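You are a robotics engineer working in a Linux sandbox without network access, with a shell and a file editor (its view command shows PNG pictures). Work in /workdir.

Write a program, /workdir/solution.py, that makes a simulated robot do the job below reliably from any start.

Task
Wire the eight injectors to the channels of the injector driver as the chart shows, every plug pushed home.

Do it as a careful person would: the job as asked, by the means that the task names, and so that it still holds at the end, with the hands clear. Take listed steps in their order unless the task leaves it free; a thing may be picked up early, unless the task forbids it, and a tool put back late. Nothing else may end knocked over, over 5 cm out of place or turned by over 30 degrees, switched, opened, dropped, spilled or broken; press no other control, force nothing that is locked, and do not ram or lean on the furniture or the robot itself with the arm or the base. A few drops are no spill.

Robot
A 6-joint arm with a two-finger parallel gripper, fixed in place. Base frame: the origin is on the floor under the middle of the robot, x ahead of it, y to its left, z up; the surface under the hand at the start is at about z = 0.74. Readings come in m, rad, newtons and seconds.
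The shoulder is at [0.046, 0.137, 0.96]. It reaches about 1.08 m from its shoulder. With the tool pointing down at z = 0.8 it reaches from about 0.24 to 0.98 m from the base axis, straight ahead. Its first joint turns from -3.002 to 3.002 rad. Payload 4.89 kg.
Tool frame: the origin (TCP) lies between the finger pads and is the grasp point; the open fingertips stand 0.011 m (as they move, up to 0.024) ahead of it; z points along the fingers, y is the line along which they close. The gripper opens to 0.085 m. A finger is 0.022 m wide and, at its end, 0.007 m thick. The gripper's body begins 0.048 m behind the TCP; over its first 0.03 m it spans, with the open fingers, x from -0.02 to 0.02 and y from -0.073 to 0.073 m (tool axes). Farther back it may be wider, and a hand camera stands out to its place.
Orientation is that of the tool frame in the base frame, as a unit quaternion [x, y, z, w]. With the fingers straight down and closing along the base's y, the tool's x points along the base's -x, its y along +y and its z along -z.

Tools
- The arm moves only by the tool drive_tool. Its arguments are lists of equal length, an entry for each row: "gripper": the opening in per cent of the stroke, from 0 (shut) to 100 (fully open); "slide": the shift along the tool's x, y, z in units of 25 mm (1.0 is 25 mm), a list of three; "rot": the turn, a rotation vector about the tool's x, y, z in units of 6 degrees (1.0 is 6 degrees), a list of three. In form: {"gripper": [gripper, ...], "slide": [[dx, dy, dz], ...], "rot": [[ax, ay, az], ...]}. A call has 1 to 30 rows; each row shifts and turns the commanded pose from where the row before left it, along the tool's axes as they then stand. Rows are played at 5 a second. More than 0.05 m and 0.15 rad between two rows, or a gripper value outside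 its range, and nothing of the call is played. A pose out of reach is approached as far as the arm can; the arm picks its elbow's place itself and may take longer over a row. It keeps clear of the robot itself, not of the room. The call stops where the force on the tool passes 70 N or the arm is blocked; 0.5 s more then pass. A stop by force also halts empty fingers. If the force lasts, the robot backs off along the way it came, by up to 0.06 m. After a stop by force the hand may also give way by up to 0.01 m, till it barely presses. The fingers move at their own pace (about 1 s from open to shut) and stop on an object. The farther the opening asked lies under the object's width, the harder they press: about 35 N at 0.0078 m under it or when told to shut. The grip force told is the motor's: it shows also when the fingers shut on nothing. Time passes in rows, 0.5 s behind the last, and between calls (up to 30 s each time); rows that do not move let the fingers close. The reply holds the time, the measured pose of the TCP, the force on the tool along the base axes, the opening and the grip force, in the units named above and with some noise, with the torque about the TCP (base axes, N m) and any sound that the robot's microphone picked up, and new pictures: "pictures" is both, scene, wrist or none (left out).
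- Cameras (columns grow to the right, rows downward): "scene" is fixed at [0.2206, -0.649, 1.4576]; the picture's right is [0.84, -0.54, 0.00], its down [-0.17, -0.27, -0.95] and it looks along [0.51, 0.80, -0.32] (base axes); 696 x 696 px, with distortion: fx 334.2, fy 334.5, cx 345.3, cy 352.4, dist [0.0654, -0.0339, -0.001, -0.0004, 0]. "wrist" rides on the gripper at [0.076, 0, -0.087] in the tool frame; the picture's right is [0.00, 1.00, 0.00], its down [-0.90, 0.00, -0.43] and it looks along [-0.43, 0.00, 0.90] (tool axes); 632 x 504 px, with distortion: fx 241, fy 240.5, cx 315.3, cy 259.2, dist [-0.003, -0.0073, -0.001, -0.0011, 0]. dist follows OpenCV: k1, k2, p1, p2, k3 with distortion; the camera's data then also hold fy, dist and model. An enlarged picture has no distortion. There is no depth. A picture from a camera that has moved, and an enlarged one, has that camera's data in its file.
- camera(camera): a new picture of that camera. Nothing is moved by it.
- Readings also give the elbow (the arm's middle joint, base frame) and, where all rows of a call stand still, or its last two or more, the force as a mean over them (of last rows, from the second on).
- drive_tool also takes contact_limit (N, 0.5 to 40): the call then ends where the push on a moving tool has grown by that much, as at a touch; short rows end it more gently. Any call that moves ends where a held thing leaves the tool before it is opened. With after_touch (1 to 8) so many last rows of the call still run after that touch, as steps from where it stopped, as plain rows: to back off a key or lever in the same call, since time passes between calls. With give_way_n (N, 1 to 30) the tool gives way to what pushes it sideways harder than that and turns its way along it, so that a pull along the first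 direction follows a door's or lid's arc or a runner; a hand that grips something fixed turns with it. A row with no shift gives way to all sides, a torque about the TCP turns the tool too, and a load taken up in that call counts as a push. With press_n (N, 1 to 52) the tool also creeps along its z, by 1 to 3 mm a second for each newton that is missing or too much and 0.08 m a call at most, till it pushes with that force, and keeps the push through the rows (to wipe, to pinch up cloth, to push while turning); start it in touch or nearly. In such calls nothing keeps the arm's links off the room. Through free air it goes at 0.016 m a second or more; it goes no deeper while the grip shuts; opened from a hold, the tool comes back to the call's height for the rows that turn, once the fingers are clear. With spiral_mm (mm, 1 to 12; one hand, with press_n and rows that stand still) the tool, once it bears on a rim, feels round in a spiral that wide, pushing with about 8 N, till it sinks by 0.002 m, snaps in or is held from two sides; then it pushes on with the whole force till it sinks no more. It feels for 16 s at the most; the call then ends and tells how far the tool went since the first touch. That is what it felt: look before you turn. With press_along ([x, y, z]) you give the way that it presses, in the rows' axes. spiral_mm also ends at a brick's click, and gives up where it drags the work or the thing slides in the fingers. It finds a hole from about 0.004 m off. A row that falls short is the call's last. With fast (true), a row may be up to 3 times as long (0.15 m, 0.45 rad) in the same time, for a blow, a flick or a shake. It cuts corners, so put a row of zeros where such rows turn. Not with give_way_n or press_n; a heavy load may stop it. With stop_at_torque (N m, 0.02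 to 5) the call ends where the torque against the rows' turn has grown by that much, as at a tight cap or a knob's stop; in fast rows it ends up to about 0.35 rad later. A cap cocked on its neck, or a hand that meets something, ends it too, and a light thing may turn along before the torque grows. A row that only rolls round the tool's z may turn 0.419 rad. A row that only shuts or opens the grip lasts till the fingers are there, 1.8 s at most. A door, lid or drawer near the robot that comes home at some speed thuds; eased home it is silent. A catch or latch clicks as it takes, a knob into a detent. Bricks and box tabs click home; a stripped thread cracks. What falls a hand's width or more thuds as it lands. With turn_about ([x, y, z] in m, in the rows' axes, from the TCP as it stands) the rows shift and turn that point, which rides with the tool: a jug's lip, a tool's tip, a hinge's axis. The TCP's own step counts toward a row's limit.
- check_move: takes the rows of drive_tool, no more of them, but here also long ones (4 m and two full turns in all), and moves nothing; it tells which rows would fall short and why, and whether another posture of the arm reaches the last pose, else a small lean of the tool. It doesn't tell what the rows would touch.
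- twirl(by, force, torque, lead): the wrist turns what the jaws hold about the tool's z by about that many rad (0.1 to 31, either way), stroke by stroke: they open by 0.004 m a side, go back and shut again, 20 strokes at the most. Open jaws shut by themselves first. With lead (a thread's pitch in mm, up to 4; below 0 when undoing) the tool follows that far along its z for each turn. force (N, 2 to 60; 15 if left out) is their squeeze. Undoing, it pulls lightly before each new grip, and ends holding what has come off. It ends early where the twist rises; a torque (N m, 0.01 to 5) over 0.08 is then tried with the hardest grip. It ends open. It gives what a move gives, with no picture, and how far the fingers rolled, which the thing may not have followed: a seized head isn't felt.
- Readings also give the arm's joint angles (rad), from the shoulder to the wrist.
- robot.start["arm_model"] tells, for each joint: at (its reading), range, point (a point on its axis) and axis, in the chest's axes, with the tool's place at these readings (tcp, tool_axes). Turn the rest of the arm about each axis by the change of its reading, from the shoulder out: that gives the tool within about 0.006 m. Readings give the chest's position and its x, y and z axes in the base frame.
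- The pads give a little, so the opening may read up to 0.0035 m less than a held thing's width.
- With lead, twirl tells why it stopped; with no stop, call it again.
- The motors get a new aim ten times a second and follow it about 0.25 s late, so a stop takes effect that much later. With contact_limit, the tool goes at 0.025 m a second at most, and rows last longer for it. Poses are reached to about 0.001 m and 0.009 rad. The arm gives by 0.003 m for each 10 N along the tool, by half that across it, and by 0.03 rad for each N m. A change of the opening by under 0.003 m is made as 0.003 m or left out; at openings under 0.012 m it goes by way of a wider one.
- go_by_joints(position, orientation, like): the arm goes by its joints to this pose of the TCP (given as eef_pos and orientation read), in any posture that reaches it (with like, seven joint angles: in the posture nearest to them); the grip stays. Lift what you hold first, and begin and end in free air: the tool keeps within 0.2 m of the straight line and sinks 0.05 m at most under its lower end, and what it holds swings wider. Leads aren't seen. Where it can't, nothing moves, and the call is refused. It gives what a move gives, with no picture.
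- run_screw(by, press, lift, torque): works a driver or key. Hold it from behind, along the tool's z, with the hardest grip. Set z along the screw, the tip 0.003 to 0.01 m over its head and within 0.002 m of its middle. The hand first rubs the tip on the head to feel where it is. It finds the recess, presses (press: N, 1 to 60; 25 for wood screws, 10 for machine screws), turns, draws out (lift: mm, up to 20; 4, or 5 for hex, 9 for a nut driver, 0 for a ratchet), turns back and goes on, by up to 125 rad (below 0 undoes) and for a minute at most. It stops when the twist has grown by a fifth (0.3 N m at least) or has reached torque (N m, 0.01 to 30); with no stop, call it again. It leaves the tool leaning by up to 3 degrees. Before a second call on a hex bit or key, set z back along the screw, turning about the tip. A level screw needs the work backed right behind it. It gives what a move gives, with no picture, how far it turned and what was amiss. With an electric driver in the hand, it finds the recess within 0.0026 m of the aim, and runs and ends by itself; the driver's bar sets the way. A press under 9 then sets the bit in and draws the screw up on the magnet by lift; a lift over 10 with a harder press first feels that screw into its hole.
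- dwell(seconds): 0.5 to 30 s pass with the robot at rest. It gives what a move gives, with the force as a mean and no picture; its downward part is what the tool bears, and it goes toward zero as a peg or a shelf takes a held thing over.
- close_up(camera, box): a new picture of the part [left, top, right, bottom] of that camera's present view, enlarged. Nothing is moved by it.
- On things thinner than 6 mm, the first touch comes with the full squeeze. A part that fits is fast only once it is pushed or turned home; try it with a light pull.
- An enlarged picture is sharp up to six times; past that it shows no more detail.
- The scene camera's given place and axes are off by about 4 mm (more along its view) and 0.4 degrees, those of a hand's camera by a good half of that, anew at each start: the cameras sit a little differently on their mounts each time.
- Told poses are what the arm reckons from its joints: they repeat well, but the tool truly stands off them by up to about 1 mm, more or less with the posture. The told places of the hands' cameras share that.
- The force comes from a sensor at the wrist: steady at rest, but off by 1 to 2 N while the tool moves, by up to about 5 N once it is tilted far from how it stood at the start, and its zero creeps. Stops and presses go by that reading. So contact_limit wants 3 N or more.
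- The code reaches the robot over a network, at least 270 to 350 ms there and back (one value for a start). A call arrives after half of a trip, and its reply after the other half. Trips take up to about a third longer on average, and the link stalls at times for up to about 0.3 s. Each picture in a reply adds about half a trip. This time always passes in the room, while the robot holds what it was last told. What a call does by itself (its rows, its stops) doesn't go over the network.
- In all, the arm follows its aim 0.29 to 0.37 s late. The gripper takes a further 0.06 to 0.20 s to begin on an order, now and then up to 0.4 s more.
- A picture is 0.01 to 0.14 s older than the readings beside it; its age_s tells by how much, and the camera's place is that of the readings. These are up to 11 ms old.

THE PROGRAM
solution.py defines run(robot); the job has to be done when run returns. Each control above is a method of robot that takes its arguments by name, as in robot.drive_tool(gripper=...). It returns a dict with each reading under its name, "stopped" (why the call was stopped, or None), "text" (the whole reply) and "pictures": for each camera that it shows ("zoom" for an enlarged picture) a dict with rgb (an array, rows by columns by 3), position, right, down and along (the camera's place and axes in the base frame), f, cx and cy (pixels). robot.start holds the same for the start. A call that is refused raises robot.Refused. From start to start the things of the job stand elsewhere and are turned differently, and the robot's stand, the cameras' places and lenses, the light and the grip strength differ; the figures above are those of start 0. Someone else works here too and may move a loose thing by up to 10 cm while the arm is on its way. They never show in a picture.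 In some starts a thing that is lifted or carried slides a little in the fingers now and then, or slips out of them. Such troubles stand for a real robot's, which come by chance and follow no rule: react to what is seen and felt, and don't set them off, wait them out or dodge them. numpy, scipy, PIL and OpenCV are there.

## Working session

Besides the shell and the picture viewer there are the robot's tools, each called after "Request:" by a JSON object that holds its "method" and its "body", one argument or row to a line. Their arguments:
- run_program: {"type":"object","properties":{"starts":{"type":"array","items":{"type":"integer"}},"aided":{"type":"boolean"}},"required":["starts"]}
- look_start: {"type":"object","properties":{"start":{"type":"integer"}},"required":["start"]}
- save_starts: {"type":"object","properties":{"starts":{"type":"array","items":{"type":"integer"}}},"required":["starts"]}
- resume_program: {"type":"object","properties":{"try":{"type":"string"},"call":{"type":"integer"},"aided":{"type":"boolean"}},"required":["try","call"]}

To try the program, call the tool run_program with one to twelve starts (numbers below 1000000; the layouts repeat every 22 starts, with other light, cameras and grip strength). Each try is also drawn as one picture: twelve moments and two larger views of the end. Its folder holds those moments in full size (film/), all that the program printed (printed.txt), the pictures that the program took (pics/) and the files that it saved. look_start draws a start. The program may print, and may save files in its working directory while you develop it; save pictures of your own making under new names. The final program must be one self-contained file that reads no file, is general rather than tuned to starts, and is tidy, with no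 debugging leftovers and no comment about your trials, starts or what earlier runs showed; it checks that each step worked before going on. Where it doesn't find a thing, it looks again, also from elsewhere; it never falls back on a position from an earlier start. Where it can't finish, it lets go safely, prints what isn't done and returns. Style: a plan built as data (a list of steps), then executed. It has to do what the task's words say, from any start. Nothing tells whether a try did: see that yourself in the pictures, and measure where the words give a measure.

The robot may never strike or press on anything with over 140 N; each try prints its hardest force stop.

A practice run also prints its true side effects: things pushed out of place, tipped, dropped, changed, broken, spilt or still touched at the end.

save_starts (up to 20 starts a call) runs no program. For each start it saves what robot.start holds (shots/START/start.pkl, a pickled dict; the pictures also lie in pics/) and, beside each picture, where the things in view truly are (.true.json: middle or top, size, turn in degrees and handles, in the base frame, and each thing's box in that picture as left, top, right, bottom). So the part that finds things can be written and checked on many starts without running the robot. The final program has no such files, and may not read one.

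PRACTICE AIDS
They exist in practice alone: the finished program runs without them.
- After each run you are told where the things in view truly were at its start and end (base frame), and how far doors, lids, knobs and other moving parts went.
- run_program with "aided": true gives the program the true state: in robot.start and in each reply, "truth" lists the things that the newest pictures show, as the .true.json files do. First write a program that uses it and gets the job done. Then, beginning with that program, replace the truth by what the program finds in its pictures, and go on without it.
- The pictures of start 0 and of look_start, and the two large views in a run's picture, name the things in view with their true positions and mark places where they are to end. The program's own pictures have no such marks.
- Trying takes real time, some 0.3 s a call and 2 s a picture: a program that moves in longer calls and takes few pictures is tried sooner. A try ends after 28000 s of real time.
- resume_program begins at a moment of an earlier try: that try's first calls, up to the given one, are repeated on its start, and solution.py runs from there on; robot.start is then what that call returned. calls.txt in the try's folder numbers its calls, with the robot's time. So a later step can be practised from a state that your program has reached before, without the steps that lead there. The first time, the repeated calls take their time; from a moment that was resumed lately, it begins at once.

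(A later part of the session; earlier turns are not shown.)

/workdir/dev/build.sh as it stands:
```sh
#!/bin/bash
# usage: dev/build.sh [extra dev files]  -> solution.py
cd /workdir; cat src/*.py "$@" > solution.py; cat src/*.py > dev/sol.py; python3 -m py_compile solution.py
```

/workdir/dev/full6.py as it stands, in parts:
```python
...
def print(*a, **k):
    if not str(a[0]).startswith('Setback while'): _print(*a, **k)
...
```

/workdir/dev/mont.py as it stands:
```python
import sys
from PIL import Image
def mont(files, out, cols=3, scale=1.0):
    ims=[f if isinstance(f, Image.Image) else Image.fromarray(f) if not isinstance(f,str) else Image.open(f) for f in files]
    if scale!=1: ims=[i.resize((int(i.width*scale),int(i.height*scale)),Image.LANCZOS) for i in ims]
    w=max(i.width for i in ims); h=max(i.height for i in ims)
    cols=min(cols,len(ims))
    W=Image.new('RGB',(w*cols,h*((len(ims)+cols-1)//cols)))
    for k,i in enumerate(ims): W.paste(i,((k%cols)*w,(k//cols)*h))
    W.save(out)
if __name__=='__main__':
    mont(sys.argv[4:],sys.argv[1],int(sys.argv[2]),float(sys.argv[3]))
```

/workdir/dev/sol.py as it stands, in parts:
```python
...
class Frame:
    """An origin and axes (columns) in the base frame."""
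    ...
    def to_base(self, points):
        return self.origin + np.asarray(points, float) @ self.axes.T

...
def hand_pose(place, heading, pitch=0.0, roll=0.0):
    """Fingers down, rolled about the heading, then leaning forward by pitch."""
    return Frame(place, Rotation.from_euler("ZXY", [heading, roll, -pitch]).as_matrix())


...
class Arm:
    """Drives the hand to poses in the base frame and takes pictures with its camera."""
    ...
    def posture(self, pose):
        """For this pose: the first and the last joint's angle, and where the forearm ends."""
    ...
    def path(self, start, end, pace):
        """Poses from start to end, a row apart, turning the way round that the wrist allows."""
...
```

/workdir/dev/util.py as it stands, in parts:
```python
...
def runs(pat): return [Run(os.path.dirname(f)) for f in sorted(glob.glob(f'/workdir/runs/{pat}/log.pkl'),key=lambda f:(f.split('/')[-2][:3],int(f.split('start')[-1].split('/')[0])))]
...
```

```bash
cd /workdir; diff -r src_v21 src; cat dev/hooks.py dev/full5.py dev/exp_over.py; cat dev/t_body.py; cat dev/sh.py dev/ed.py
```

```text
diff -r src_v21/10_geometry.py src/10_geometry.py
131a132,140
>     @cached_property
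>     def slopes(self):
>         return [cv2.GaussianBlur(np.gradient(self.tone, axis=axis), (0, 0), 1.5) for axis in (1, 0)]
> 
>     def contrast(self, pixels, normals):
>         """How clear an edge with these normals is at each of the pixels (0 to 1)."""
>         change = sum(sample(slope, pixels) * normals[:, k, None] for k, slope in enumerate(self.slopes))
>         return 1 - 0.04 / (np.linalg.norm(change, axis=-1) + 0.04)
> 
diff -r src_v21/40_plugs.py src/40_plugs.py
125,126c125,126
< def fit_lying_plug(view, maps, colour, place):
<     """The plug lying on the table near that place which best explains the picture."""
---
> def fit_lying_plug(view, maps, colour, kinds, place):
>     """The plug of one of these kinds, lying on the table near that place, which best explains the picture."""
128c128
<     for shape, pitch, odds in WAYS_TO_LIE:
---
>     for shape, pitch, odds in (way for way in WAYS_TO_LIE if way[0].kind in kinds):
176,180d175
<     slopes = [cv2.GaussianBlur(np.gradient(view.tone, axis=axis), (0, 0), 1.5) for axis in (1, 0)]
< 
<     def contrast(pixels):
<         change = sum(sample(slope, pixels) * normals[:, k, None] for k, slope in enumerate(slopes))
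<         return 1 - 0.04 / (np.linalg.norm(change, axis=-1) + 0.04)
192c187
<     scores = contrast(view.project(plug.to_base(moved))) @ weights / weights.sum()
---
>     scores = view.contrast(view.project(plug.to_base(moved)), normals) @ weights / weights.sum()
196c191
<     matches = contrast(view.project(model(values)[0]) + span(2, 2)[:, None, None] * normals).max(0)
---
>     matches = view.contrast(view.project(model(values)[0]) + span(2, 2)[:, None, None] * normals, normals).max(0)
198a194,205
> 
> 
> def seat_gap(view, socket, shape):
>     """How far the shoulder of a plug stands off its socket, by the edges that run across the plug."""
>     shoulder, rear, _, boot_end = plug_outline(shape)[0]
>     gap, pitch = grid(np.arange(-0.002, 0.008, 0.0002), np.radians(span(4, 0.5))).T
>     scores = -0.3 * np.abs(pitch)
>     for points, directions in (shoulder, rear, boot_end):
>         _, normals = view.normals(socket.to_base(points), directions @ socket.axes.T)
>         moved = points @ attitude(0, pitch).transpose(0, 2, 1) - gap[:, None, None] * [1, 0, 0]
>         scores = scores + view.contrast(view.project(socket.to_base(moved)), normals).mean(1)
>     return float(gap[scores.argmax()])
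diff -r src_v21/50_bench.py src/50_bench.py
12,18c12,17
< def outwards(channel, x, out):
<     """A shift in the rig's frame: x towards the driver, and out towards its end on the channel's side."""
<     return np.stack([x, out * np.sign(SOCKET_Y[channel])], -1)
< 
< 
< def beside(channel, x, out):
<     return outwards(channel, x, out) + [0, SOCKET_Y[channel]]
---
> def working_sides(wiring):
>     """For each channel the side that its lead is laid out on, 1 for left and -1 for right. A loop sags to
>     that side, and would hang before the next socket if its injector were on that side too."""
>     lean = np.sign(SOCKET_Y[wiring] - SOCKET_Y)
>     splits = [np.where(np.arange(8) < count, 1, -1) for count in (4, 3, 5)]
>     return min(splits, key=lambda sides: np.sum(sides == lean))
26c25
<         self.rig = self.chart = self.palette = self.wiring = None
---
>         self.rig = self.chart = self.palette = self.wiring = self.sides = None
35a35,41
>     def outwards(self, channel, x, out):
>         """A shift in the rig's frame: x towards the driver, and out towards the channel's side."""
>         return np.stack([x, out * self.sides[channel]], -1)
> 
>     def beside(self, channel, x, out):
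>         return self.outwards(channel, x, out) + [0, SOCKET_Y[channel]]
> 
138a145
>                 self.sides = working_sides(self.wiring)
156c163,164
<         plug = fit_lying_plug(view, self.palette.paint(view), colour, place)
---
>         kinds = {"pin", "flat"} - {kind for (kind, _), plugged in self.seated.items() if plugged == colour}
>         plug = fit_lying_plug(view, self.palette.paint(view), colour, kinds, place)
190,191c198,199
<         for x, y in (beside(channel, -0.09, 0.19), beside(channel, 0.08, 0.22), beside(channel, -0.13, 0.0)):
<             for plugs in self.loose_plugs(*self.overlook(x, y), [colour]):
---
>         for x, out in ((-0.09, 0.19), (0.08, 0.22), (-0.13, 0.0)):
>             for plugs in self.loose_plugs(*self.overlook(*self.beside(channel, x, out)), [colour]):
198c206
<         view = self.view_from(self.over_rig(*beside(channel, -0.075, 0.19), 0.27), None)
---
>         view = self.view_from(self.over_rig(*self.beside(channel, -0.075, 0.19), 0.27), None)
203,204c211,212
<             shifts = outwards(channel, *grid(*(np.arange(low, high + MM, 0.01) for low, high in choices)).T)
<             patch = outwards(channel, *grid(*(np.arange(low, high + MM, 0.004) for low, high in patch)).T)
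---
>             shifts, patch = (self.outwards(channel, *grid(*(np.arange(low, high + MM, step) for low, high in box)).T)
>                              for box, step in ((choices, 0.01), (patch, 0.004)))
209,210c217,218
<         inner = barest(beside(channel, -0.09, 0.08), ((-0.05, 0.01), (0, 0.08)), ((-0.032, 0.06), (-0.04, 0.04)))
<         outer = [0, inner[1]] + outwards(channel, -0.1, LANE_LENGTH)
---
>         inner = barest(self.beside(channel, -0.09, 0.08), ((-0.05, 0.01), (0, 0.08)), ((-0.032, 0.06), (-0.04, 0.04)))
>         outer = [0, inner[1]] + self.outwards(channel, -0.1, LANE_LENGTH)
diff -r src_v21/60_skills.py src/60_skills.py
3c3
< GRIP_BACK, FINGER_REACH, FINGER_ROOM, RAKE_LENGTH = 0.018, 0.0236, 0.009, 0.05
---
> GRIP_BACK, FINGER_REACH, FINGER_ROOM, RAKE_LENGTH = 0.018, 0.0236, 0.009, 0.04
7a8,10
> WIPING_CURVE = ((-0.025, 0.025, -0.012), (0.009, 0.025, -0.012), (0.009, -0.01, 0.046), (0.05, -0.03, 0.046),
>                 (-0.03, -0.01, 0.05), (-0.03, 0.02, 0.0), (0.0, 0.0, 0.0))
> GAP_ALLOWED = {"pin": 0.0012, "flat": 0.002}
26a30
>         self.doubts = Counter()
43c47,52
<         return self.arm.nearest_reached(self.bench.over_rig(*beside(channel, -0.06, 0.14), 0.067, 6))
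---
>         return self.arm.nearest_reached(self.bench.over_rig(*self.bench.beside(channel, -0.06, 0.14), 0.067, 6))
> 
>     def gets_to(self, grasp):
>         """Whether the arm can go down to the grasp, clear of the rig and the chart."""
>         return all(self.arm.reaches(pose) and self.arm.turns_to(pose) and self.bench.clearance(pose) > 0.003
>                    for pose in (grasp, raised(grasp, HOVER)))
57,59c66
<             if shut_tips[:, 2].max() < top - bite and all(
<                     self.arm.reaches(p) and self.arm.turns_to(p) and self.bench.clearance(p) > 0.003
<                     for p in (pose, raised(pose, HOVER))):
---
>             if shut_tips[:, 2].max() < top - bite and self.gets_to(pose):
91c98
<         arm.go(raised(grasp, 0.025), opening=opening_for(plug.shape), pace=0.02)
---
>         arm.go(raised(grasp, 0.025), opening=opening_for(plug.shape), contact_limit=12)
107,112c114,118
<         arm, stroke = self.arm, RAKE_LENGTH * level(plug.frame.heading)
<         start = self.grasp_for(replace(plug, frame=shifted(plug.frame, 0.75 * stroke)))
<         if start is not None:
<             arm.go(raised(start, 0.025), opening=opening_for(plug.shape), pace=0.02)
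<             if arm.move(start, contact_limit=8):
<                 arm.move(shifted(start, -stroke), contact_limit=8)
---
>         arm, grasp = self.arm, self.grasp_for(plug)
>         start = grasp and shifted(grasp, RAKE_LENGTH * level(plug.frame.heading))
>         if start and self.gets_to(start):
>             arm.go(raised(start, 0.025), opening=opening_for(plug.shape), contact_limit=12)
>             arm.move(start, grasp, contact_limit=8)
143c149,152
<         rising, sinking = ([arm.nearest_reached(pose, 60) for pose in poses] for poses in (rising, sinking))
---
>         crossing = [self.bench.over_rig(-LOOP_ROOM, y, HOIST_HEIGHT, 6, turn) for y in (-start[1], start[1])
>                     if self.bench.seated and np.sign(start[1]) * self.bench.rig.from_base(self.plug.middle)[1] < -0.03]
>         rising, crossing, sinking = ([arm.nearest_reached(pose, 60) for pose in poses]
>                                      for poses in (rising, crossing, sinking))
145c154
<         self.carry(*self.round_corner(0.07, HOIST_HEIGHT - 0.03, 60), sinking[0], rest=5)
---
>         self.carry(*self.round_corner(0.07, HOIST_HEIGHT - 0.03, 60), *crossing, sinking[0], rest=5)
234c243,244
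<         """Pushes the held plug into its socket till it clicks, from behind if need be, and lets go."""
---
>         """Pushes the held plug into its socket till it clicks, from behind if need be, lets go, and
>         looks that no cord is pinched under its shoulder."""
236c246
<         socket = self.line_up(index)
---
>         seen = self.line_up(index)
238c248
<         socket = self.enter(socket)
---
>         socket = self.enter(seen)
243a254,260
>         self.let_go(0.014 if plug.shape is PIN else 0.05)
>         view = self.arm.look(seen.to_base([[0, 0, 0], [-0.04, 0, 0]]), 0.012)
>         if seat_gap(view, seen, plug.shape) > GAP_ALLOWED[plug.shape.kind]:
>             self.doubts[plug.name] += 1
>             if self.doubts[plug.name] < 4:
>                 raise Setback(f"the {plug.name} stands off its socket")
>             print(f"The {plug.name} has clicked, but still seems to stand off its socket.")
246d262
<         self.let_go(0.014 if plug.shape is PIN else 0.05)
267a284,291
>     def wipe(self, channel):
>         """Sweeps the held pin plug up past its socket, to lift a cord that hangs there onto the driver's top."""
>         bench, way_back = self.bench, list(self.way_back)
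>         self.line_up(channel)
>         shifts = [bench.rig.axes @ [*bench.outwards(channel, x, out), up] for x, out, up in WIPING_CURVE]
>         self.carry(*(shifted(self.standoff(channel), shift) for shift in shifts), contact_limit=12, rest=1)
>         self.way_back = way_back
> 
269c293
<         """Tries anew with a plug that may have stayed in its socket without a click."""
---
>         """Tries anew with a plug that may have stayed in its socket without being home."""
271c295,297
<         if self.draw_out(plug, index, -0.005, way_back):
---
>         if self.draw_out(plug, index, -0.004, way_back):
>             if plug.shape is PIN:
>                 self.wipe(index)
diff -r src_v21/70_job.py src/70_job.py
19c19
<         bench, first = self.bench, side * SOCKET_Y[channel] > 0
---
>         bench, first = self.bench, side == self.bench.sides[channel]
39c39
<         for side in np.sign(SOCKET_Y[channel]) * np.array([1, -1]):
---
>         for side in self.bench.sides[channel] * np.array([1, -1]):
55c55
<             hand.hoist_and_lay(hand.resting_place + outwards(channel, -0.02, 0.02), outer)
---
>             hand.hoist_and_lay(hand.resting_place + self.bench.outwards(channel, -0.02, 0.02), outer)
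88c88
<         inside = np.sign(SOCKET_Y[channel]) * (aside - SOCKET_Y[channel]) < -0.02
---
>         inside = self.bench.sides[channel] * (aside - SOCKET_Y[channel]) < -0.02
107,108c107,108
<             self.tries[channel] += 1
<             plug = self.find_flat(channel) if self.tries[channel] % 4 else None
---
>             self.tries["flat", channel] += 1
>             plug = self.find_flat(channel) if self.tries["flat", channel] % 4 else None
171c171
< def wiring_order(wiring):
---
> def wiring_order(wiring, sides):
173,175c173,175
<     sides, order = [[3, 2, 1, 0], [4, 5, 6, 7]], []
<     while any(sides):
<         order.append(min(filter(None, sides), key=lambda side: abs(wiring[side[0]] - side[0])).pop(0))
---
>     rows, order = [np.flatnonzero(sides > 0)[::-1].tolist(), np.flatnonzero(sides < 0).tolist()], []
>     while any(rows):
>         order.append(min(filter(None, rows), key=lambda row: abs(wiring[row[0]] - row[0])).pop(0))
185c185
<     for channel in wiring_order(wiring):
---
>     for channel in wiring_order(wiring, job.bench.sides):


# ---- dev hooks
import pickle, sys, traceback
LOG = []; G = {}
TR = open('trace.txt', 'w')
def T(*a): print(f"{G['p'].t:6.1f} c{G['p'].n} p{len(LOG)-1}", *a, file=TR, flush=True)
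class Proxy:
    def __init__(s, robot): s.r = robot; s.n = 0; s.start = robot.start; s.t = 0; s.last = None; s.Refused = robot.Refused; G['p'] = s
    def __getattr__(s, name):
        f = getattr(s.r, name)
        def call(**k):
            s.n += 1; r = f(**k); s.t = r.get('t', s.t); s.last = r
            h = [l for l in r['text'].splitlines() if l.startswith('heard')]
            if h and name != 'drive_tool': T('   SOUND in', name, h)
            return r
        return call
def callers(n=4):
    fr = sys._getframe(2); names = []
    while fr and len(names) < n: names.append(fr.f_code.co_name); fr = fr.f_back
    return names
def R(p): return np.round(G['b'].rig.from_base(p)*1000).astype(int).tolist() if G['b'].rig else np.round(p, 3).tolist()
def H(fr): return round(np.degrees(wrap(fr.heading - G['b'].rig.heading))) if G['b'].rig else 0
def wrapf(owner, name, after):
    f = owner[name] if isinstance(owner, dict) else getattr(owner, name)
    def g(*a, **k):
        r = f(*a, **k); after(r, *a, **k); return r
    if isinstance(owner, dict): owner[name] = g
    else: setattr(owner, name, g)
def note(**k): LOG[-1].update(k)
def a_look(v, self, points=None, margin=0.0):
    LOG.append(dict(n=self.robot.n, who=callers(5)[1:], pose=(self.pose.origin, self.pose.axes), width=self.width, offset=self.camera_offset.copy(), points=points))
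wrapf(Arm, 'look', a_look)
def a_move(ok, self, *poses, **k):
    who = [w for w in callers(7)[1:] if w not in ('g', 'go', 'carry', 'travel')][0]
    h = [l for l in self.reading['text'].splitlines() if l.startswith('heard')]
    if who == 'advance' and ok and not [x for x in h if 'snap' not in x]: return
    if who in ('view_from', 'grip', 'pick', 'let_go') and ok and not h and np.linalg.norm(self.force) < 3: return
    T('   mv', who, R(self.pose.origin), H(self.pose), 'F', (self.force @ G['b'].rig.axes).round(1).tolist() if G['b'].rig else '', 'w', round(self.width*1e3, 1), *h, (self.hitch or '')[:70])
wrapf(Arm, 'move', a_move)
wrapf(Palette, '__init__', lambda r, self, wood: setattr(self, 'wood', wood))
wrapf(Bench, '__init__', lambda r, self, arm: G.update(b=self))
wrapf(Bench, 'examine', lambda p, *a: (note(colour=p.colour, plug=(p.shape, p.frame.origin, p.frame.axes, p.score)[1:], kind=p.shape.kind, edge=p.shape is FLAT_ON_EDGE), T('  saw', p.name, 'EDGE' if p.shape is FLAT_ON_EDGE else '', R(p.middle), H(p.frame), round(p.score, 2), 'TILT%d' % np.degrees(p.frame.pitch) if p.frame.pitch else '')))
wrapf(globals(), 'trace_lead', lambda r, v, m, pin, flat: (note(colour=pin.colour, ends=[(p.frame.origin, p.frame.axes) for p in (pin, flat)]), T('  trace', pin.colour, np.round(list(r[0].values()), 3), 'touches' if r[1] else 'apart')))
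wrapf(globals(), 'fit_socket', lambda r, v, s, kind, *a: T('  socket', kind, (s.from_base(r[0].origin)*1e3).round(1), round(r[1], 2)))
def a_held(r, v, hand, held, sh):
    note(held=(held.origin, held.axes), kind=sh.kind); tip = [sh.contact[0], 0, 0]
    T('  held', sh.kind, (held.origin*1e3).round(1), 'tip', ((held.from_base(r[0].to_base(tip)) - tip)*1e3).round(1), Rotation.from_matrix(held.axes.T @ r[0].axes).as_euler('ZYX', degrees=True).round(1), round(r[1], 2))
wrapf(globals(), 'fit_held_plug', a_held)
wrapf(Hand, 'advance', lambda r, self, s, d, pace: T('   adv', round(d*1e3, 1), (s.from_base(self.arm.pose.to_base(self.held.origin))*1e3).round(1), (self.arm.force @ s.axes).round(1), round(self.arm.width*1e3, 1), *[l for l in self.arm.reading['text'].splitlines() if l.startswith('heard')]))
wrapf(Job, 'choose_plug', lambda r, self, ch: T(' chose', r[0] and r[0].name, 'draw' if r[1] else 'hoist'))
wrapf(Bench, 'free_lane', lambda r, *a: T(' lane', np.round(np.array(r)*1e3).tolist()))
wrapf(Hand, 'grip', lambda r, self, plug, g: T('  grip', plug.name, r, R(self.arm.pose.origin), H(self.arm.pose), round(self.arm.width*1e3, 1)))
wrapf(Bench, 'empty_seats', lambda r, self: T('  EMPTY', r))
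def save():
    bench = G['b']; fr = lambda f: None if f is None else (f.origin, f.axes)
    pickle.dump(dict(log=LOG, rig=fr(bench.rig), chart=fr(bench.chart), wood=getattr(bench.palette, 'wood', None)), open('log.pkl', 'wb'))
def scene(arm, point, half=0.25, tag=''):
    cam = View(arm.robot.start['pictures']['scene']); u, v = cam.project(point); r = max(58, half*cam.scale(point))
    u, v = np.clip([u, v], r, 695 - r)
    arm.robot.close_up(camera='scene', box=[int(u-r), int(v-r), int(u+r), int(v+r)])
    LOG.append(dict(n=arm.robot.n, who=['scene' + tag, '', '', ''], pose=(arm.pose.origin, arm.pose.axes), width=arm.width, offset=np.zeros(6), points=None))
wrapf(Hand, 'rake', lambda r, self, plug: T('  RAKED', plug.name))
_gap = seat_gap; ACT_ON_GAP = True
def seat_gap(view, socket, shape):
    g = _gap(view, socket, shape); note(seat=(socket.origin, socket.axes), kind=shape.kind); T('  gap', shape.kind, round(g*1e3, 1))
    return g*ACT_ON_GAP
TEST = ''
FORCE = {}; BAD = []
_press, _choose, _succeeds, _run, _come_free = Hand.press, Job.choose_plug, Job.succeeds, run, Hand.come_free
def press(self, socket, clicks):
    key = (self.plug.shape.kind, int(np.argmin(np.abs(SOCKET_Y - self.bench.rig.from_base(socket.origin)[1]))))
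    if FORCE.get(key):
        FORCE[key] -= 1; T('FORCED STUCK'); self.advance(socket, -0.003, 0.004)
        self.arm.move(opening=opening_for(self.plug.shape), rest=2); raise Setback('forced')
    return _press(self, socket, clicks)
Hand.press = press
wrapf(Bench, 'spot_chart', lambda r, self, *a: T(' chart', r, self.chart and (R(self.chart.origin), H(self.chart))))
def succeeds(self, goal, action, *a):
    def act(*a):
        T('STEP', action.__name__, *[CHANNELS[c] for c in a])
        try: return action(*a)
        except self.troubles as e:
            T('SETBACK', e); BAD.append(f'{action.__name__[5:9]} {"".join(CHANNELS[c] for c in a)} p{len(LOG)-1}: {str(e)[:50]}')
            if self.bench.rig: scene(self.arm, self.bench.rig.to_base([-0.03, 0, 0.1]), 0.35)
            raise
    if action.__name__ == 'study_chart' and 'stuck' in TEST:
        k = int(self.bench.rig.origin[0]*1e4) % 4
        if k == 0: FORCE['pin', 5] = 1
        if k == 1: FORCE['flat', 4] = 1
    G['job'] = self
    return _succeeds(self, goal, act, *a)
Job.succeeds = succeeds
_print = print
def print(*a, **k):
    if not str(a[0]).startswith('Setback while'): _print(*a, **k)
def run(robot):
    try: _run(Proxy(robot))
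    except Exception: traceback.print_exc(file=TR); print(traceback.format_exc().splitlines()[-1])
    job = G['job']; b = job.bench
    try:
        b.view_from(b.over_rig(-0.1, 0, 0.3, 20), b.rig.to_base([-0.02, 0, 0.08]), 0.2)
        scene(job.arm, b.rig.to_base([-0.03, 0, 0.1]), 0.3)
    except Exception: traceback.print_exc(file=TR)
    print('snaps', job.arm.heard('snap'), 'pops', job.arm.heard('pop'), 'thuds', job.arm.heard('thud'), *BAD[:4], sep='; ')
    save()

def working_sides(wiring): return np.where(np.arange(8) < 4, 1, -1)
SWING = [(-0.03, -0.2, 0.21, 0)]
def bring(self, channel, injector):
    arm = self.arm
    self.carry(*self.round_corner(0.07, 0.07))
    self.bench.climb(self.gate(channel))
    self.way_back = [self.laying_pose(self.resting_place), self.gate(channel), arm.aim]
    above = arm.nearest_reached(self.bench.over_rig(0.01, SOCKET_Y[injector], TRAVEL_HEIGHT, 6))
    self.carry(*[arm.nearest_reached(self.bench.over_rig(x, y, z, 6, t)) for x, y, z, t in SWING], above, self.standoff(injector), rest=1)
Hand.bring_to_injector = bring
_ch = Job.choose_plug
Job.choose_plug = lambda self, c: (_ch(self, c)[0], False)
def wiring_plan(job): return [('a', job.plug_channel, 3), ('b', job.plug_injector, 3)]
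ROUNDS = 1
Job.report = lambda self: None
from util import *
import re
st=pickle.load(open('/workdir/shots/10/start.pkl','rb'))
class Rb: start=st
arm=Arm(Rb); print(arm.shoulder)
def parts(pose):
    base,tw,fe=arm.posture(pose); reach=np.linalg.norm(fe)
    bend = np.arccos(min(1,(UPPER_ARM ** 2 + reach ** 2 - FOREARM ** 2) / (2 * UPPER_ARM * reach))); lb = bend - np.arctan2(fe @ level(base), fe[2])
    return base, lb, reach, fe
for s,z,r,t in json.load(open('/workdir/runs/033_start10/body.json')):
    m=re.search(r'\(row (\d+):.*?short by ([\d.]+) m',t)
    az=s*np.radians(np.arange(0,150,.5)); ok=[arm.reaches(hand_pose([0.06+r*np.cos(a),r*np.sin(a),z],a*.6)) for a in az]
    mine=np.degrees(az[ok.index(False)]) if False in ok else None
    if not m or m[1]=='1': print(s,z,r,'-',mine); continue
    a=s*(np.radians(5*(int(m[1])-1))-float(m[2])/r)
    base,lb,reach,fe=parts(hand_pose([0.06+r*np.cos(a),r*np.sin(a),z],a*.6))
    print(s,z,r,'az %.0f mine %s | base %.0f lean %.2f reach %.2f'%(np.degrees(a),mine,np.degrees(base),lb,reach),(fe+arm.shoulder).round(2))
from util import *
# usage: sh.py cols scale run:idx,idx run:idx ...
idx=[]
for a in sys.argv[3:]:
    n,l=a.split(':'); r=runs(n.replace('_','_start'))[0]; idx+=[(r,int(i)) for i in l.split(',')]
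ims=[]
for r,i in idx:
    im=r.view(r.log[i]).rgb.copy()
    if im.shape[:2]!=(504,632): im=np.pad(cv2.resize(im,(504,504),interpolation=cv2.INTER_AREA),((0,0),(0,128),(0,0)))
    cv2.putText(im,f"{r.name[9:]} #{r.log[i]['i']}",(5,24),0,.8,(0,255,0),2); ims.append(im)
mont(ims,'/workdir/pics/a.png',int(sys.argv[1]),float(sys.argv[2]))
def sub(p, old, new, n=1):
    p='/workdir/src/'+p; s=open(p).read(); assert s.count(old)==n, (p, old, s.count(old)); open(p,'w').write(s.replace(old,new))
def between(p, a, b):
    s=open('/workdir/src/'+p).read(); i=s.index(a); return s[i:s.index(b,i)]
```

```bash
cd /workdir/dev; python3 sh.py 4 0.6 034_3:-2,-1 034_4:-2,-1 034_6:-2,-1 034_20:-2,-1; ls ../runs | tail -30
```

```text
025_start123
025_start124
025_start125
025_start126
025_start127
025_start128
025_start129
025_start130
025_start131
027_start123
028_start123
029_start114
030_start132
030_start133
030_start134
030_start135
030_start136
030_start137
030_start138
030_start139
030_start140
030_start141
030_start142
030_start147
032_start142
033_start10
034_start20
034_start3
034_start4
034_start6
```

View /workdir/pics/a.png

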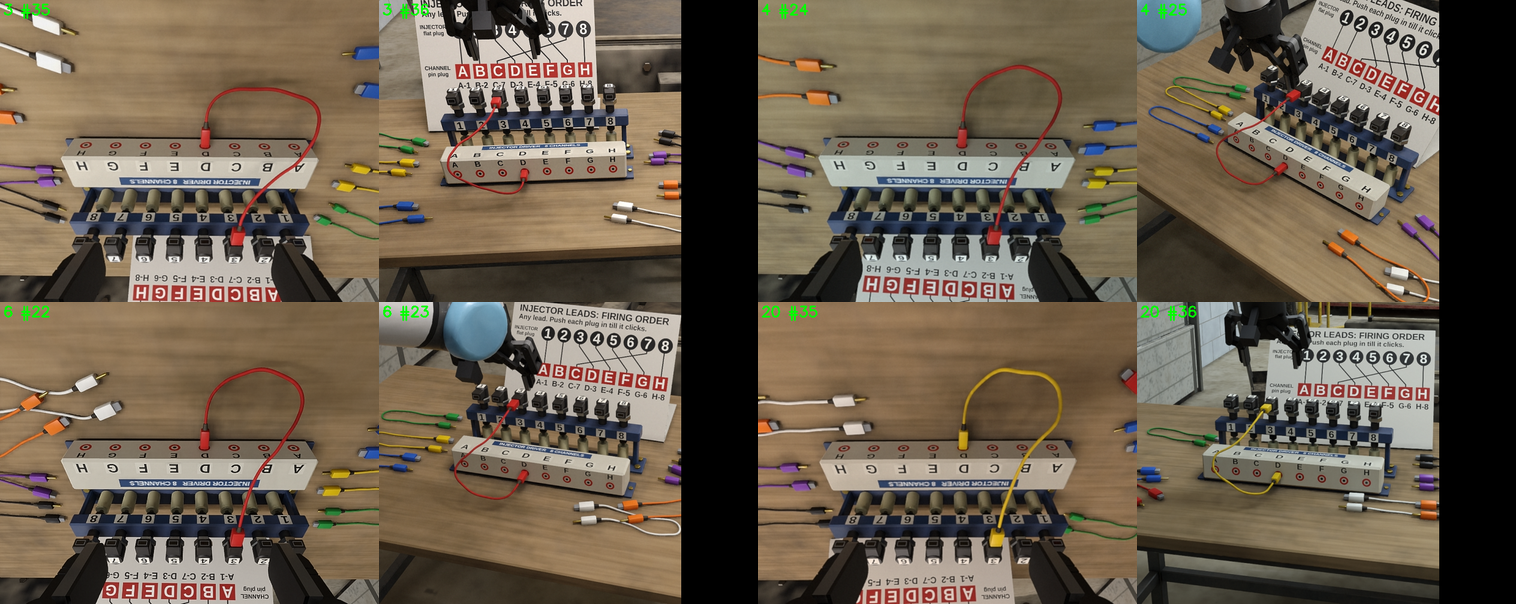

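```bash
cd /workdir; dev/build.sh; cd dev; python3 t_body.py; cat exp_body.py; cat util.py
```

```text
[0.0601 0.0001 0.96  ]
-1 0.77 0.25 - -0.0
-1 0.77 0.3 az -86 mine None | base -112 lean -0.10 reach 0.18 [-0.   -0.16  1.01]
-1 0.77 0.35 az -83 mine None | base -106 lean -0.19 reach 0.23 [-0.   -0.21  1.01]
-1 0.77 0.4 az -89 mine None | base -109 lean -0.27 reach 0.28 [-0.03 -0.26  1.01]
-1 0.77 0.45 az -92 mine None | base -110 lean -0.35 reach 0.33 [-0.05 -0.31  1.01]
-1 0.77 0.5 az -93 mine None | base -108 lean -0.43 reach 0.39 [-0.06 -0.36  1.01]
-1 0.77 0.6 az -100 mine None | base -113 lean -0.59 reach 0.49 [-0.13 -0.45  1.01]
-1 0.77 0.7 az -108 mine None | base -119 lean -0.76 reach 0.59 [-0.22 -0.51  1.01]
-1 0.95 0.25 az -104 mine -0.0 | base -137 lean 0.68 reach 0.26 [-0.02 -0.08  1.19]
-1 0.95 0.3 az -85 mine -0.0 | base -111 lean 0.48 reach 0.29 [-0.   -0.16  1.19]
-1 0.95 0.35 az -85 mine -16.0 | base -107 lean 0.31 reach 0.32 [-0.01 -0.21  1.19]
-1 0.95 0.4 az -87 mine None | base -106 lean 0.16 reach 0.36 [-0.02 -0.27  1.19]
-1 0.95 0.45 az -95 mine None | base -113 lean 0.03 reach 0.40 [-0.07 -0.3   1.19]
-1 0.95 0.5 az -99 mine None | base -115 lean -0.09 reach 0.45 [-0.1  -0.35  1.19]
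-1 0.95 0.6 az -96 mine None | base -109 lean -0.32 reach 0.54 [-0.1  -0.46  1.19]
-1 0.95 0.7 az -101 mine None | base -112 lean -0.54 reach 0.63 [-0.16 -0.54  1.19]
-1 1.1 0.25 az -104 mine -0.0 | base -137 lean 0.71 reach 0.40 [-0.02 -0.08  1.34]
-1 1.1 0.3 az -85 mine -0.0 | base -111 lean 0.55 reach 0.42 [-0.   -0.16  1.34]
-1 1.1 0.35 az -85 mine -6.000000000000001 | base -108 lean 0.41 reach 0.44 [-0.01 -0.21  1.34]
-1 1.1 0.4 az -86 mine -25.0 | base -106 lean 0.27 reach 0.47 [-0.02 -0.27  1.34]
-1 1.1 0.45 az -94 mine None | base -111 lean 0.14 reach 0.50 [-0.06 -0.31  1.34]
-1 1.1 0.5 az -99 mine None | base -115 lean 0.02 reach 0.54 [-0.1  -0.35  1.34]
-1 1.1 0.6 az -100 mine None | base -113 lean -0.22 reach 0.62 [-0.13 -0.45  1.34]
-1 1.1 0.7 az -100 mine None | base -111 lean -0.48 reach 0.70 [-0.15 -0.55  1.34]
-1 1.27 0.25 az -43 mine -0.0 | base -76 lean 0.57 reach 0.56 [ 0.09 -0.11  1.51]
-1 1.27 0.3 az -49 mine -0.0 | base -76 lean 0.45 reach 0.58 [ 0.1  -0.16  1.51]
-1 1.27 0.35 az -62 mine -13.0 | base -85 lean 0.33 reach 0.60 [ 0.08 -0.22  1.51]
-1 1.27 0.4 az -70 mine -43.0 | base -90 lean 0.21 reach 0.62 [ 0.06 -0.28  1.51]
-1 1.27 0.45 az -75 mine None | base -93 lean 0.10 reach 0.64 [ 0.04 -0.33  1.51]
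-1 1.27 0.5 az -80 mine None | base -96 lean -0.03 reach 0.67 [ 0.02 -0.38  1.51]
-1 1.27 0.6 az -97 mine None | base -110 lean -0.29 reach 0.73 [-0.1  -0.46  1.51]
-1 1.27 0.7 az -104 mine None | base -115 lean -0.66 reach 0.81 [-0.18 -0.53  1.51]
1 0.77 0.25 - 0.0
1 0.77 0.3 - None
1 0.77 0.35 - None
1 0.77 0.4 - None
1 0.77 0.45 az 143 mine None | base 126 lean -0.35 reach 0.33 [-0.13  0.27  1.01]
1 0.77 0.5 az 141 mine None | base 125 lean -0.43 reach 0.39 [-0.16  0.31  1.01]
1 0.77 0.6 az 138 mine None | base 125 lean -0.59 reach 0.49 [-0.22  0.4   1.01]
1 0.77 0.7 az 135 mine None | base 124 lean -0.76 reach 0.59 [-0.27  0.49  1.01]
1 0.95 0.25 az 60 mine 0.0 | base 27 lean 0.68 reach 0.26 [0.16 0.05 1.19]
1 0.95 0.3 az 58 mine 0.0 | base 31 lean 0.48 reach 0.29 [0.2  0.09 1.19]
1 0.95 0.35 az 66 mine 61.50000000000001 | base 44 lean 0.31 reach 0.32 [0.22 0.15 1.19]
1 0.95 0.4 az 110 mine None | base 91 lean 0.16 reach 0.36 [0.06 0.28 1.19]
1 0.95 0.45 az 127 mine None | base 110 lean 0.03 reach 0.40 [-0.05  0.31  1.19]
1 0.95 0.5 az 138 mine None | base 123 lean -0.09 reach 0.45 [-0.15  0.32  1.19]
1 0.95 0.6 az 139 mine None | base 126 lean -0.32 reach 0.54 [-0.22  0.39  1.19]
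1 0.95 0.7 az 136 mine None | base 125 lean -0.54 reach 0.63 [-0.28  0.48  1.19]
1 1.1 0.25 az 60 mine 0.0 | base 27 lean 0.71 reach 0.40 [0.16 0.05 1.34]
1 1.1 0.3 az 56 mine 0.0 | base 30 lean 0.55 reach 0.42 [0.21 0.08 1.34]
1 1.1 0.35 az 56 mine 51.0 | base 33 lean 0.41 reach 0.44 [0.25 0.12 1.34]
1 1.1 0.4 az 90 mine 64.0 | base 71 lean 0.27 reach 0.47 [0.15 0.26 1.34]
1 1.1 0.45 az 111 mine None | base 94 lean 0.14 reach 0.50 [0.04 0.33 1.34]
1 1.1 0.5 az 127 mine None | base 112 lean 0.02 reach 0.54 [-0.08  0.35  1.34]
1 1.1 0.6 az 138 mine None | base 125 lean -0.22 reach 0.62 [-0.22  0.4   1.34]
1 1.1 0.7 az 136 mine None | base 125 lean -0.48 reach 0.70 [-0.28  0.48  1.34]
1 1.27 0.25 az 62 mine 0.0 | base 29 lean 0.57 reach 0.56 [0.16 0.05 1.51]
1 1.27 0.3 az 59 mine 0.0 | base 32 lean 0.45 reach 0.58 [0.2  0.09 1.51]
1 1.27 0.35 az 63 mine 58.00000000000001 | base 40 lean 0.33 reach 0.60 [0.23 0.14 1.51]
1 1.27 0.4 az 101 mine 82.0 | base 81 lean 0.21 reach 0.62 [0.1  0.27 1.51]
1 1.27 0.45 az 118 mine None | base 101 lean 0.10 reach 0.64 [-0.    0.32  1.51]
1 1.27 0.5 az 134 mine None | base 118 lean -0.03 reach 0.67 [-0.12  0.34  1.51]
1 1.27 0.6 az 139 mine None | base 126 lean -0.29 reach 0.73 [-0.22  0.39  1.51]
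1 1.27 0.7 az 136 mine None | base 125 lean -0.66 reach 0.81 [-0.27  0.48  1.51]

import re, json
def run(robot):
    arm = Arm(robot); out = []
    arm.go(hand_pose([0.55, 0.0, 1.15], 0.0))
    for sign in (-1, 1):
        for z in (0.77, 0.95, 1.1, 1.27):
            for r in (0.25, 0.3, 0.35, 0.4, 0.45, 0.5, 0.6, 0.7):
                az = sign * np.radians(np.r_[0, np.arange(5, 150, 5)])
                steps = [arm.pose] + [hand_pose([0.06 + r*np.cos(a), r*np.sin(a), z], a*0.6) for a in az]
                pairs = list(zip(steps, steps[1:]))
                try:
                    t = robot.check_move(gripper=[100]*len(pairs), slide=[(TOOL_AXES @ a.from_base(b.origin) / 0.025).tolist() for a, b in pairs],
                        rot=[(TOOL_AXES @ Rotation.from_matrix(a.axes.T @ b.axes).as_rotvec(degrees=True) / 6).tolist() for a, b in pairs])['text']
                except robot.Refused as e: t = 'REFUSED ' + str(e)
                out.append((sign, z, r, t))
    json.dump(out, open('body.json', 'w'))
import sys,pickle,glob,json,time,os
sys.path.insert(0,'/workdir/dev')
from sol import *
from mont import mont
SHAPES={'pin':PIN,'flat':FLAT}
from PIL import Image
np.set_printoptions(precision=4, suppress=True, linewidth=200)
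def loadpic(png):
    d=json.load(open(png[:-4]+'.json')); d['rgb']=np.array(Image.open(png).convert('RGB')); return d
def shots(pat): return [(f.split('/')[-2],pickle.load(open(f,'rb'))) for f in sorted(glob.glob(f'/workdir/runs/{pat}/shots.pkl'))]
def dots(im,uv,col=(0,255,0),r=0):
    for u,v in np.atleast_2d(uv):
        if abs(u)<1e4 and abs(v)<1e4: cv2.circle(im,(int(round(u)),int(round(v))),r,col,-1)
    return im
class Run:
    def __init__(s,d):
        s.dir=d if d.startswith('/') else '/workdir/runs/'+d; s.name=s.dir.split('/')[-1]
        s.d=pickle.load(open(s.dir+'/log.pkl','rb')); s.log=s.d['log']; s.rig=Frame(*s.d['rig']) if s.d['rig'] else None
        s.chart=Frame(*s.d['chart']) if s.d['chart'] else None; s._pal=None
        P=sorted((f for f in glob.glob(s.dir+'/pics/*.png') if '/000_' not in f),key=lambda f:int(f.split('/')[-1].split('_')[0]))
        for i,(e,f) in enumerate(zip(s.log,P)): e['png']=f; e['i']=i
    @property
    def pal(s):
        if s._pal is None: s._pal=Palette(s.d['wood'])
        return s._pal
    def view(s,e):
        return View(loadpic(e['png']),e['offset'])
    def bench(s):
        b=Bench(None); b.rig=s.rig; b.chart=s.chart; b.palette=s.pal; return b
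def runs(pat): return [Run(os.path.dirname(f)) for f in sorted(glob.glob(f'/workdir/runs/{pat}/log.pkl'),key=lambda f:(f.split('/')[-2][:3],int(f.split('start')[-1].split('/')[0])))]
def show(r,idx,out='/workdir/pics/a.png',cols=2,scale=1.0):
    ims=[]
    for k in idx:
        rr,i=(r,k) if not isinstance(k,tuple) else k
        im=rr.view(rr.log[i]).rgb.copy(); cv2.putText(im,f"{rr.name[4:]} #{rr.log[i]['i']} {rr.log[i]['who'][0]}",(5,20),0,.7,(0,255,0),2); ims.append(im)
    mont(ims,out,cols,scale)
```

```bash
cd /workdir; grep -n "fell short" runs/0{19,21,25,30}_*/trace.txt | awk -F: '{print $1}' | uniq -c; grep -n "fell short" runs/030_start142/trace.txt | head -12; tail -30 runs/030_start142/calls.txt | cut -c1-200; python3 - <<'E'
import pickle
s=pickle.load(open('/workdir/shots/10/start.pkl','rb'))
print(s['arm_model']); print(s['text'][:1500] if 'text' in s else s.keys())
E
```

```text
      2 runs/021_start118/trace.txt
     40 runs/030_start142/trace.txt
194: 483.9 c262 p103    mv hoist_and_lay [-127, -339, 469] 70 F [0.1, 0.6, -0.8] w 13.0 it fell short
195: 483.9 c262 p103 SETBACK the arm did not arrive: it fell short
196: 486.9 c264 p104    mv lay_down [-131, -460, 485] 70 F [0.1, 0.4, -0.3] w 13.0 it fell short
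198: 489.7 c266 p104    mv let_go [-131, -460, 486] 70 F [0.1, 0.3, -0.2] w 31.0 it fell short
200: 491.5 c267 p104    mv view_from [-131, -460, 486] 70 F [0.1, 0.4, -0.4] w 85.3 it fell short
201: 491.5 c267 p104 SETBACK the arm did not arrive: it fell short
203: 493.0 c269 p105    mv view_from [-131, -460, 486] 70 F [-0.0, 0.6, -0.3] w 85.3 it fell short
204: 493.0 c269 p105 SETBACK the arm did not arrive: it fell short
206: 494.6 c271 p106    mv view_from [-131, -460, 486] 70 F [0.1, 0.4, -0.4] w 85.3 it fell short
207: 494.6 c271 p106 SETBACK the arm did not arrive: it fell short
209: 496.2 c273 p107    mv view_from [-131, -460, 486] 70 F [0.1, 0.5, -0.1] w 85.3 it fell short
210: 496.2 c273 p107 SETBACK the arm did not arrive: it fell short
272 494.9 s close_up
273 496.2 s drive_tool
274 496.5 s close_up
275 497.8 s drive_tool
276 498.0 s close_up
277 499.3 s drive_tool
278 499.6 s close_up
279 500.9 s drive_tool
280 501.2 s close_up
281 502.5 s drive_tool
282 502.8 s close_up
283 504.1 s drive_tool
284 504.3 s close_up
285 505.6 s drive_tool
286 505.9 s close_up
287 507.2 s drive_tool
288 507.5 s close_up
289 508.8 s drive_tool
290 509.0 s close_up
291 510.3 s drive_tool
292 510.6 s close_up
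293 511.9 s drive_tool
294 512.2 s close_up
295 513.5 s drive_tool
296 513.8 s close_up
297 515.0 s drive_tool
298 515.3 s close_up
299 516.6 s drive_tool
300 516.9 s close_up
301 518.2 s drive_tool
{'at': [-0.33894, 0.16982, 0.0, 1.68948, 1.85947, 1.5708, -0.33877], 'range': [[-2.96706, 2.96706], [-1.65806, 1.95477], [0.0, 0.0], [0.03491, 2.86234], [-1.15192, 4.76475], [-2.96706, 2.96706], [-3.05433, 3.05433]], 'point': [[0.06, 0.0, 0.0], [0.1059, 0.1301, 0.0], [0.1059, 0.1301, 0.0], [0.1301, -0.0173, 0.4189], [0.4845, -0.1422, 0.3073], [0.5267, -0.0224, 0.3073], [0.621, -0.0557, 0.2074]], 'axis': [[0.0, 0.0, 1.0], [0.3325, 0.9431, 0.0], [0.0, 0.0, 0.0], [0.3325, 0.9431, 0.0], [-0.3325, -0.9431, 0.0], [-0.9431, 0.3325, -0.0002], [0.0002, -0.0001, -1.0]], 'slides': [False, False, False, False, False, False, False], 'tcp': [0.6211, -0.0557, 0.0653], 'tool_axes': [[-1.0, 0.0001, -0.0002], [0.0001, 1.0, -0.0001], [0.0002, -0.0001, -1.0]]}
t: 0.0
eef_pos: [0.6211, -0.0558, 1.0251]
orientation: [0.0, 1.0, 0.0, 0.0]
force: [0.0, 0.0, 0.0]
ft_torque: [0.0, 0.0, 0.0]
width: 0.0851
grip_force: 0.0
joint angles: [-0.339, 0.169, 0.0, 1.689, 1.859, 1.571, -0.339]
elbow: [0.13, -0.017, 1.3791]
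chest position: [0.0001, 0.0001, 0.96]
chest axes: [[1.0, 0.0, 0.0], [0.0, 1.0, 0.0], [0.0, 0.0, 1.0]]
```

```bash
cd /workdir; grep -n -B6 -A8 "fell short" runs/021_start118/trace.txt | cut -c1-200; ls -d runs/*start10 runs/*start120 runs/*start142; cat runs/032_start142/printed.txt | head -40; python3 - <<'E'
import sys; sys.path.insert(0,'dev')
from util import *
import re
st=pickle.load(open('/workdir/shots/10/start.pkl','rb'))
class Rb: start=st
arm=Arm(Rb)
for pat in ('018_*','019_*','021_*','025_*','030_*'):
  for r in runs(pat):
    L=[]
    for l in open(r.dir+'/trace.txt'):
        m=re.search(r'mv (\w+) \[(-?\d+), (-?\d+), (-?\d+)\] (-?\d+)',l)
        if m:
            p=r.rig.to_base(np.array([int(m[k]) for k in (2,3,4)])/1e3); b,_,fe=arm.posture(hand_pose(p,r.rig.heading+np.radians(int(m[5])),0.1))
            L.append((round(np.degrees(b)),m[1],round(p[2],2)))
    for e in r.log:
        b,_,fe=arm.posture(Frame(*e['pose'])); L.append((round(np.degrees(b)),'look',round(e['pose'][0][2],2)))
    L.sort()
    if L[0][0]<-60 or L[-1][0]>85: print(r.name,L[:3],L[-2:])
E
```

```text
232- 592.8 c324 p126   grip black flat plug False [195, -228, 84] 82 50.4
233- 592.8 c324 p126   grip black nose plug False [195, -228, 84] 82 50.4
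234- 602.7 c329 p126   grip black cord plug False [199, -230, 50] 80 8.6
235- 604.5 c330 p126    mv rake [211, -193, 52] 78 F [0.8, -4.1, 0.0] w 25.6 stopped in row 4: the force on the tool passed its limit at 86 N (the 
236- 604.5 c330 p126 SETBACK the arm did not arrive: stopped in row 4: the force on the tool passed its limit at 86 N (the readings are from after the stop); the commanded pose is now the measured one
237- 604.5 c331 p127 STEP plug_channel H
238: 609.0 c332 p127    mv view_from [-43, -206, 274] -2 F [-0.1, -0.6, -0.3] w 85.3 it fell short
239: 609.0 c332 p127 SETBACK the arm did not arrive: it fell short
240- 609.0 c333 p128 STEP plug_channel H
241- 611.0 c336 p130   saw black flat plug  [15, -197, 6] -179 0.0 
242- 611.0 c337 p131   saw black flat plug  [31, -198, 6] 0 0.0 
243- 611.0 c338 p132   saw blue pin plug  [112, -203, 6] 6 0.0 
244- 611.0 c339 p133   saw blue pin plug  [37, -198, 6] 4 0.0 
245- 611.0 c340 p134   saw blue pin plug  [103, -204, 6] 179 0.0 
246- 611.0 c341 p135   saw yellow pin plug  [108, -196, 10] 176 0.06 TILT12
247- 617.4 c344 p137   saw blue flat plug  [39, -198, 6] -180 0.0 
runs/008_start10
runs/009_start10
runs/012_start10
runs/014_start10
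runs/015_start10
runs/016_start10
runs/018_start10
runs/021_start120
runs/030_start142
runs/032_start142
runs/033_start10
snaps; 0; pops; 0; thuds; 1
018_start10 [(-103, 'hoist_and_lay', np.float64(1.18)), (-98, 'bring_to_injector', np.float64(0.8)), (-98, 'hoist_and_lay', np.float64(1.18))] [(-8, 'look', np.float64(0.83)), (-2, 'hoist_and_lay', np.float64(1.18))]
021_start120 [(-105, 'hoist_and_lay', np.float64(1.18)), (-105, 'hoist_and_lay', np.float64(1.18)), (-101, 'bring_to_injector', np.float64(0.8))] [(-10, 'look', np.float64(0.83)), (-1, 'hoist_and_lay', np.float64(1.18))]
030_start142 [(-111, 'lay_down', np.float64(1.23)), (-111, 'let_go', np.float64(1.22)), (-111, 'let_go', np.float64(1.23))] [(-22, 'climb', np.float64(0.95)), (-22, 'hoist_and_lay', np.float64(1.27))]
```

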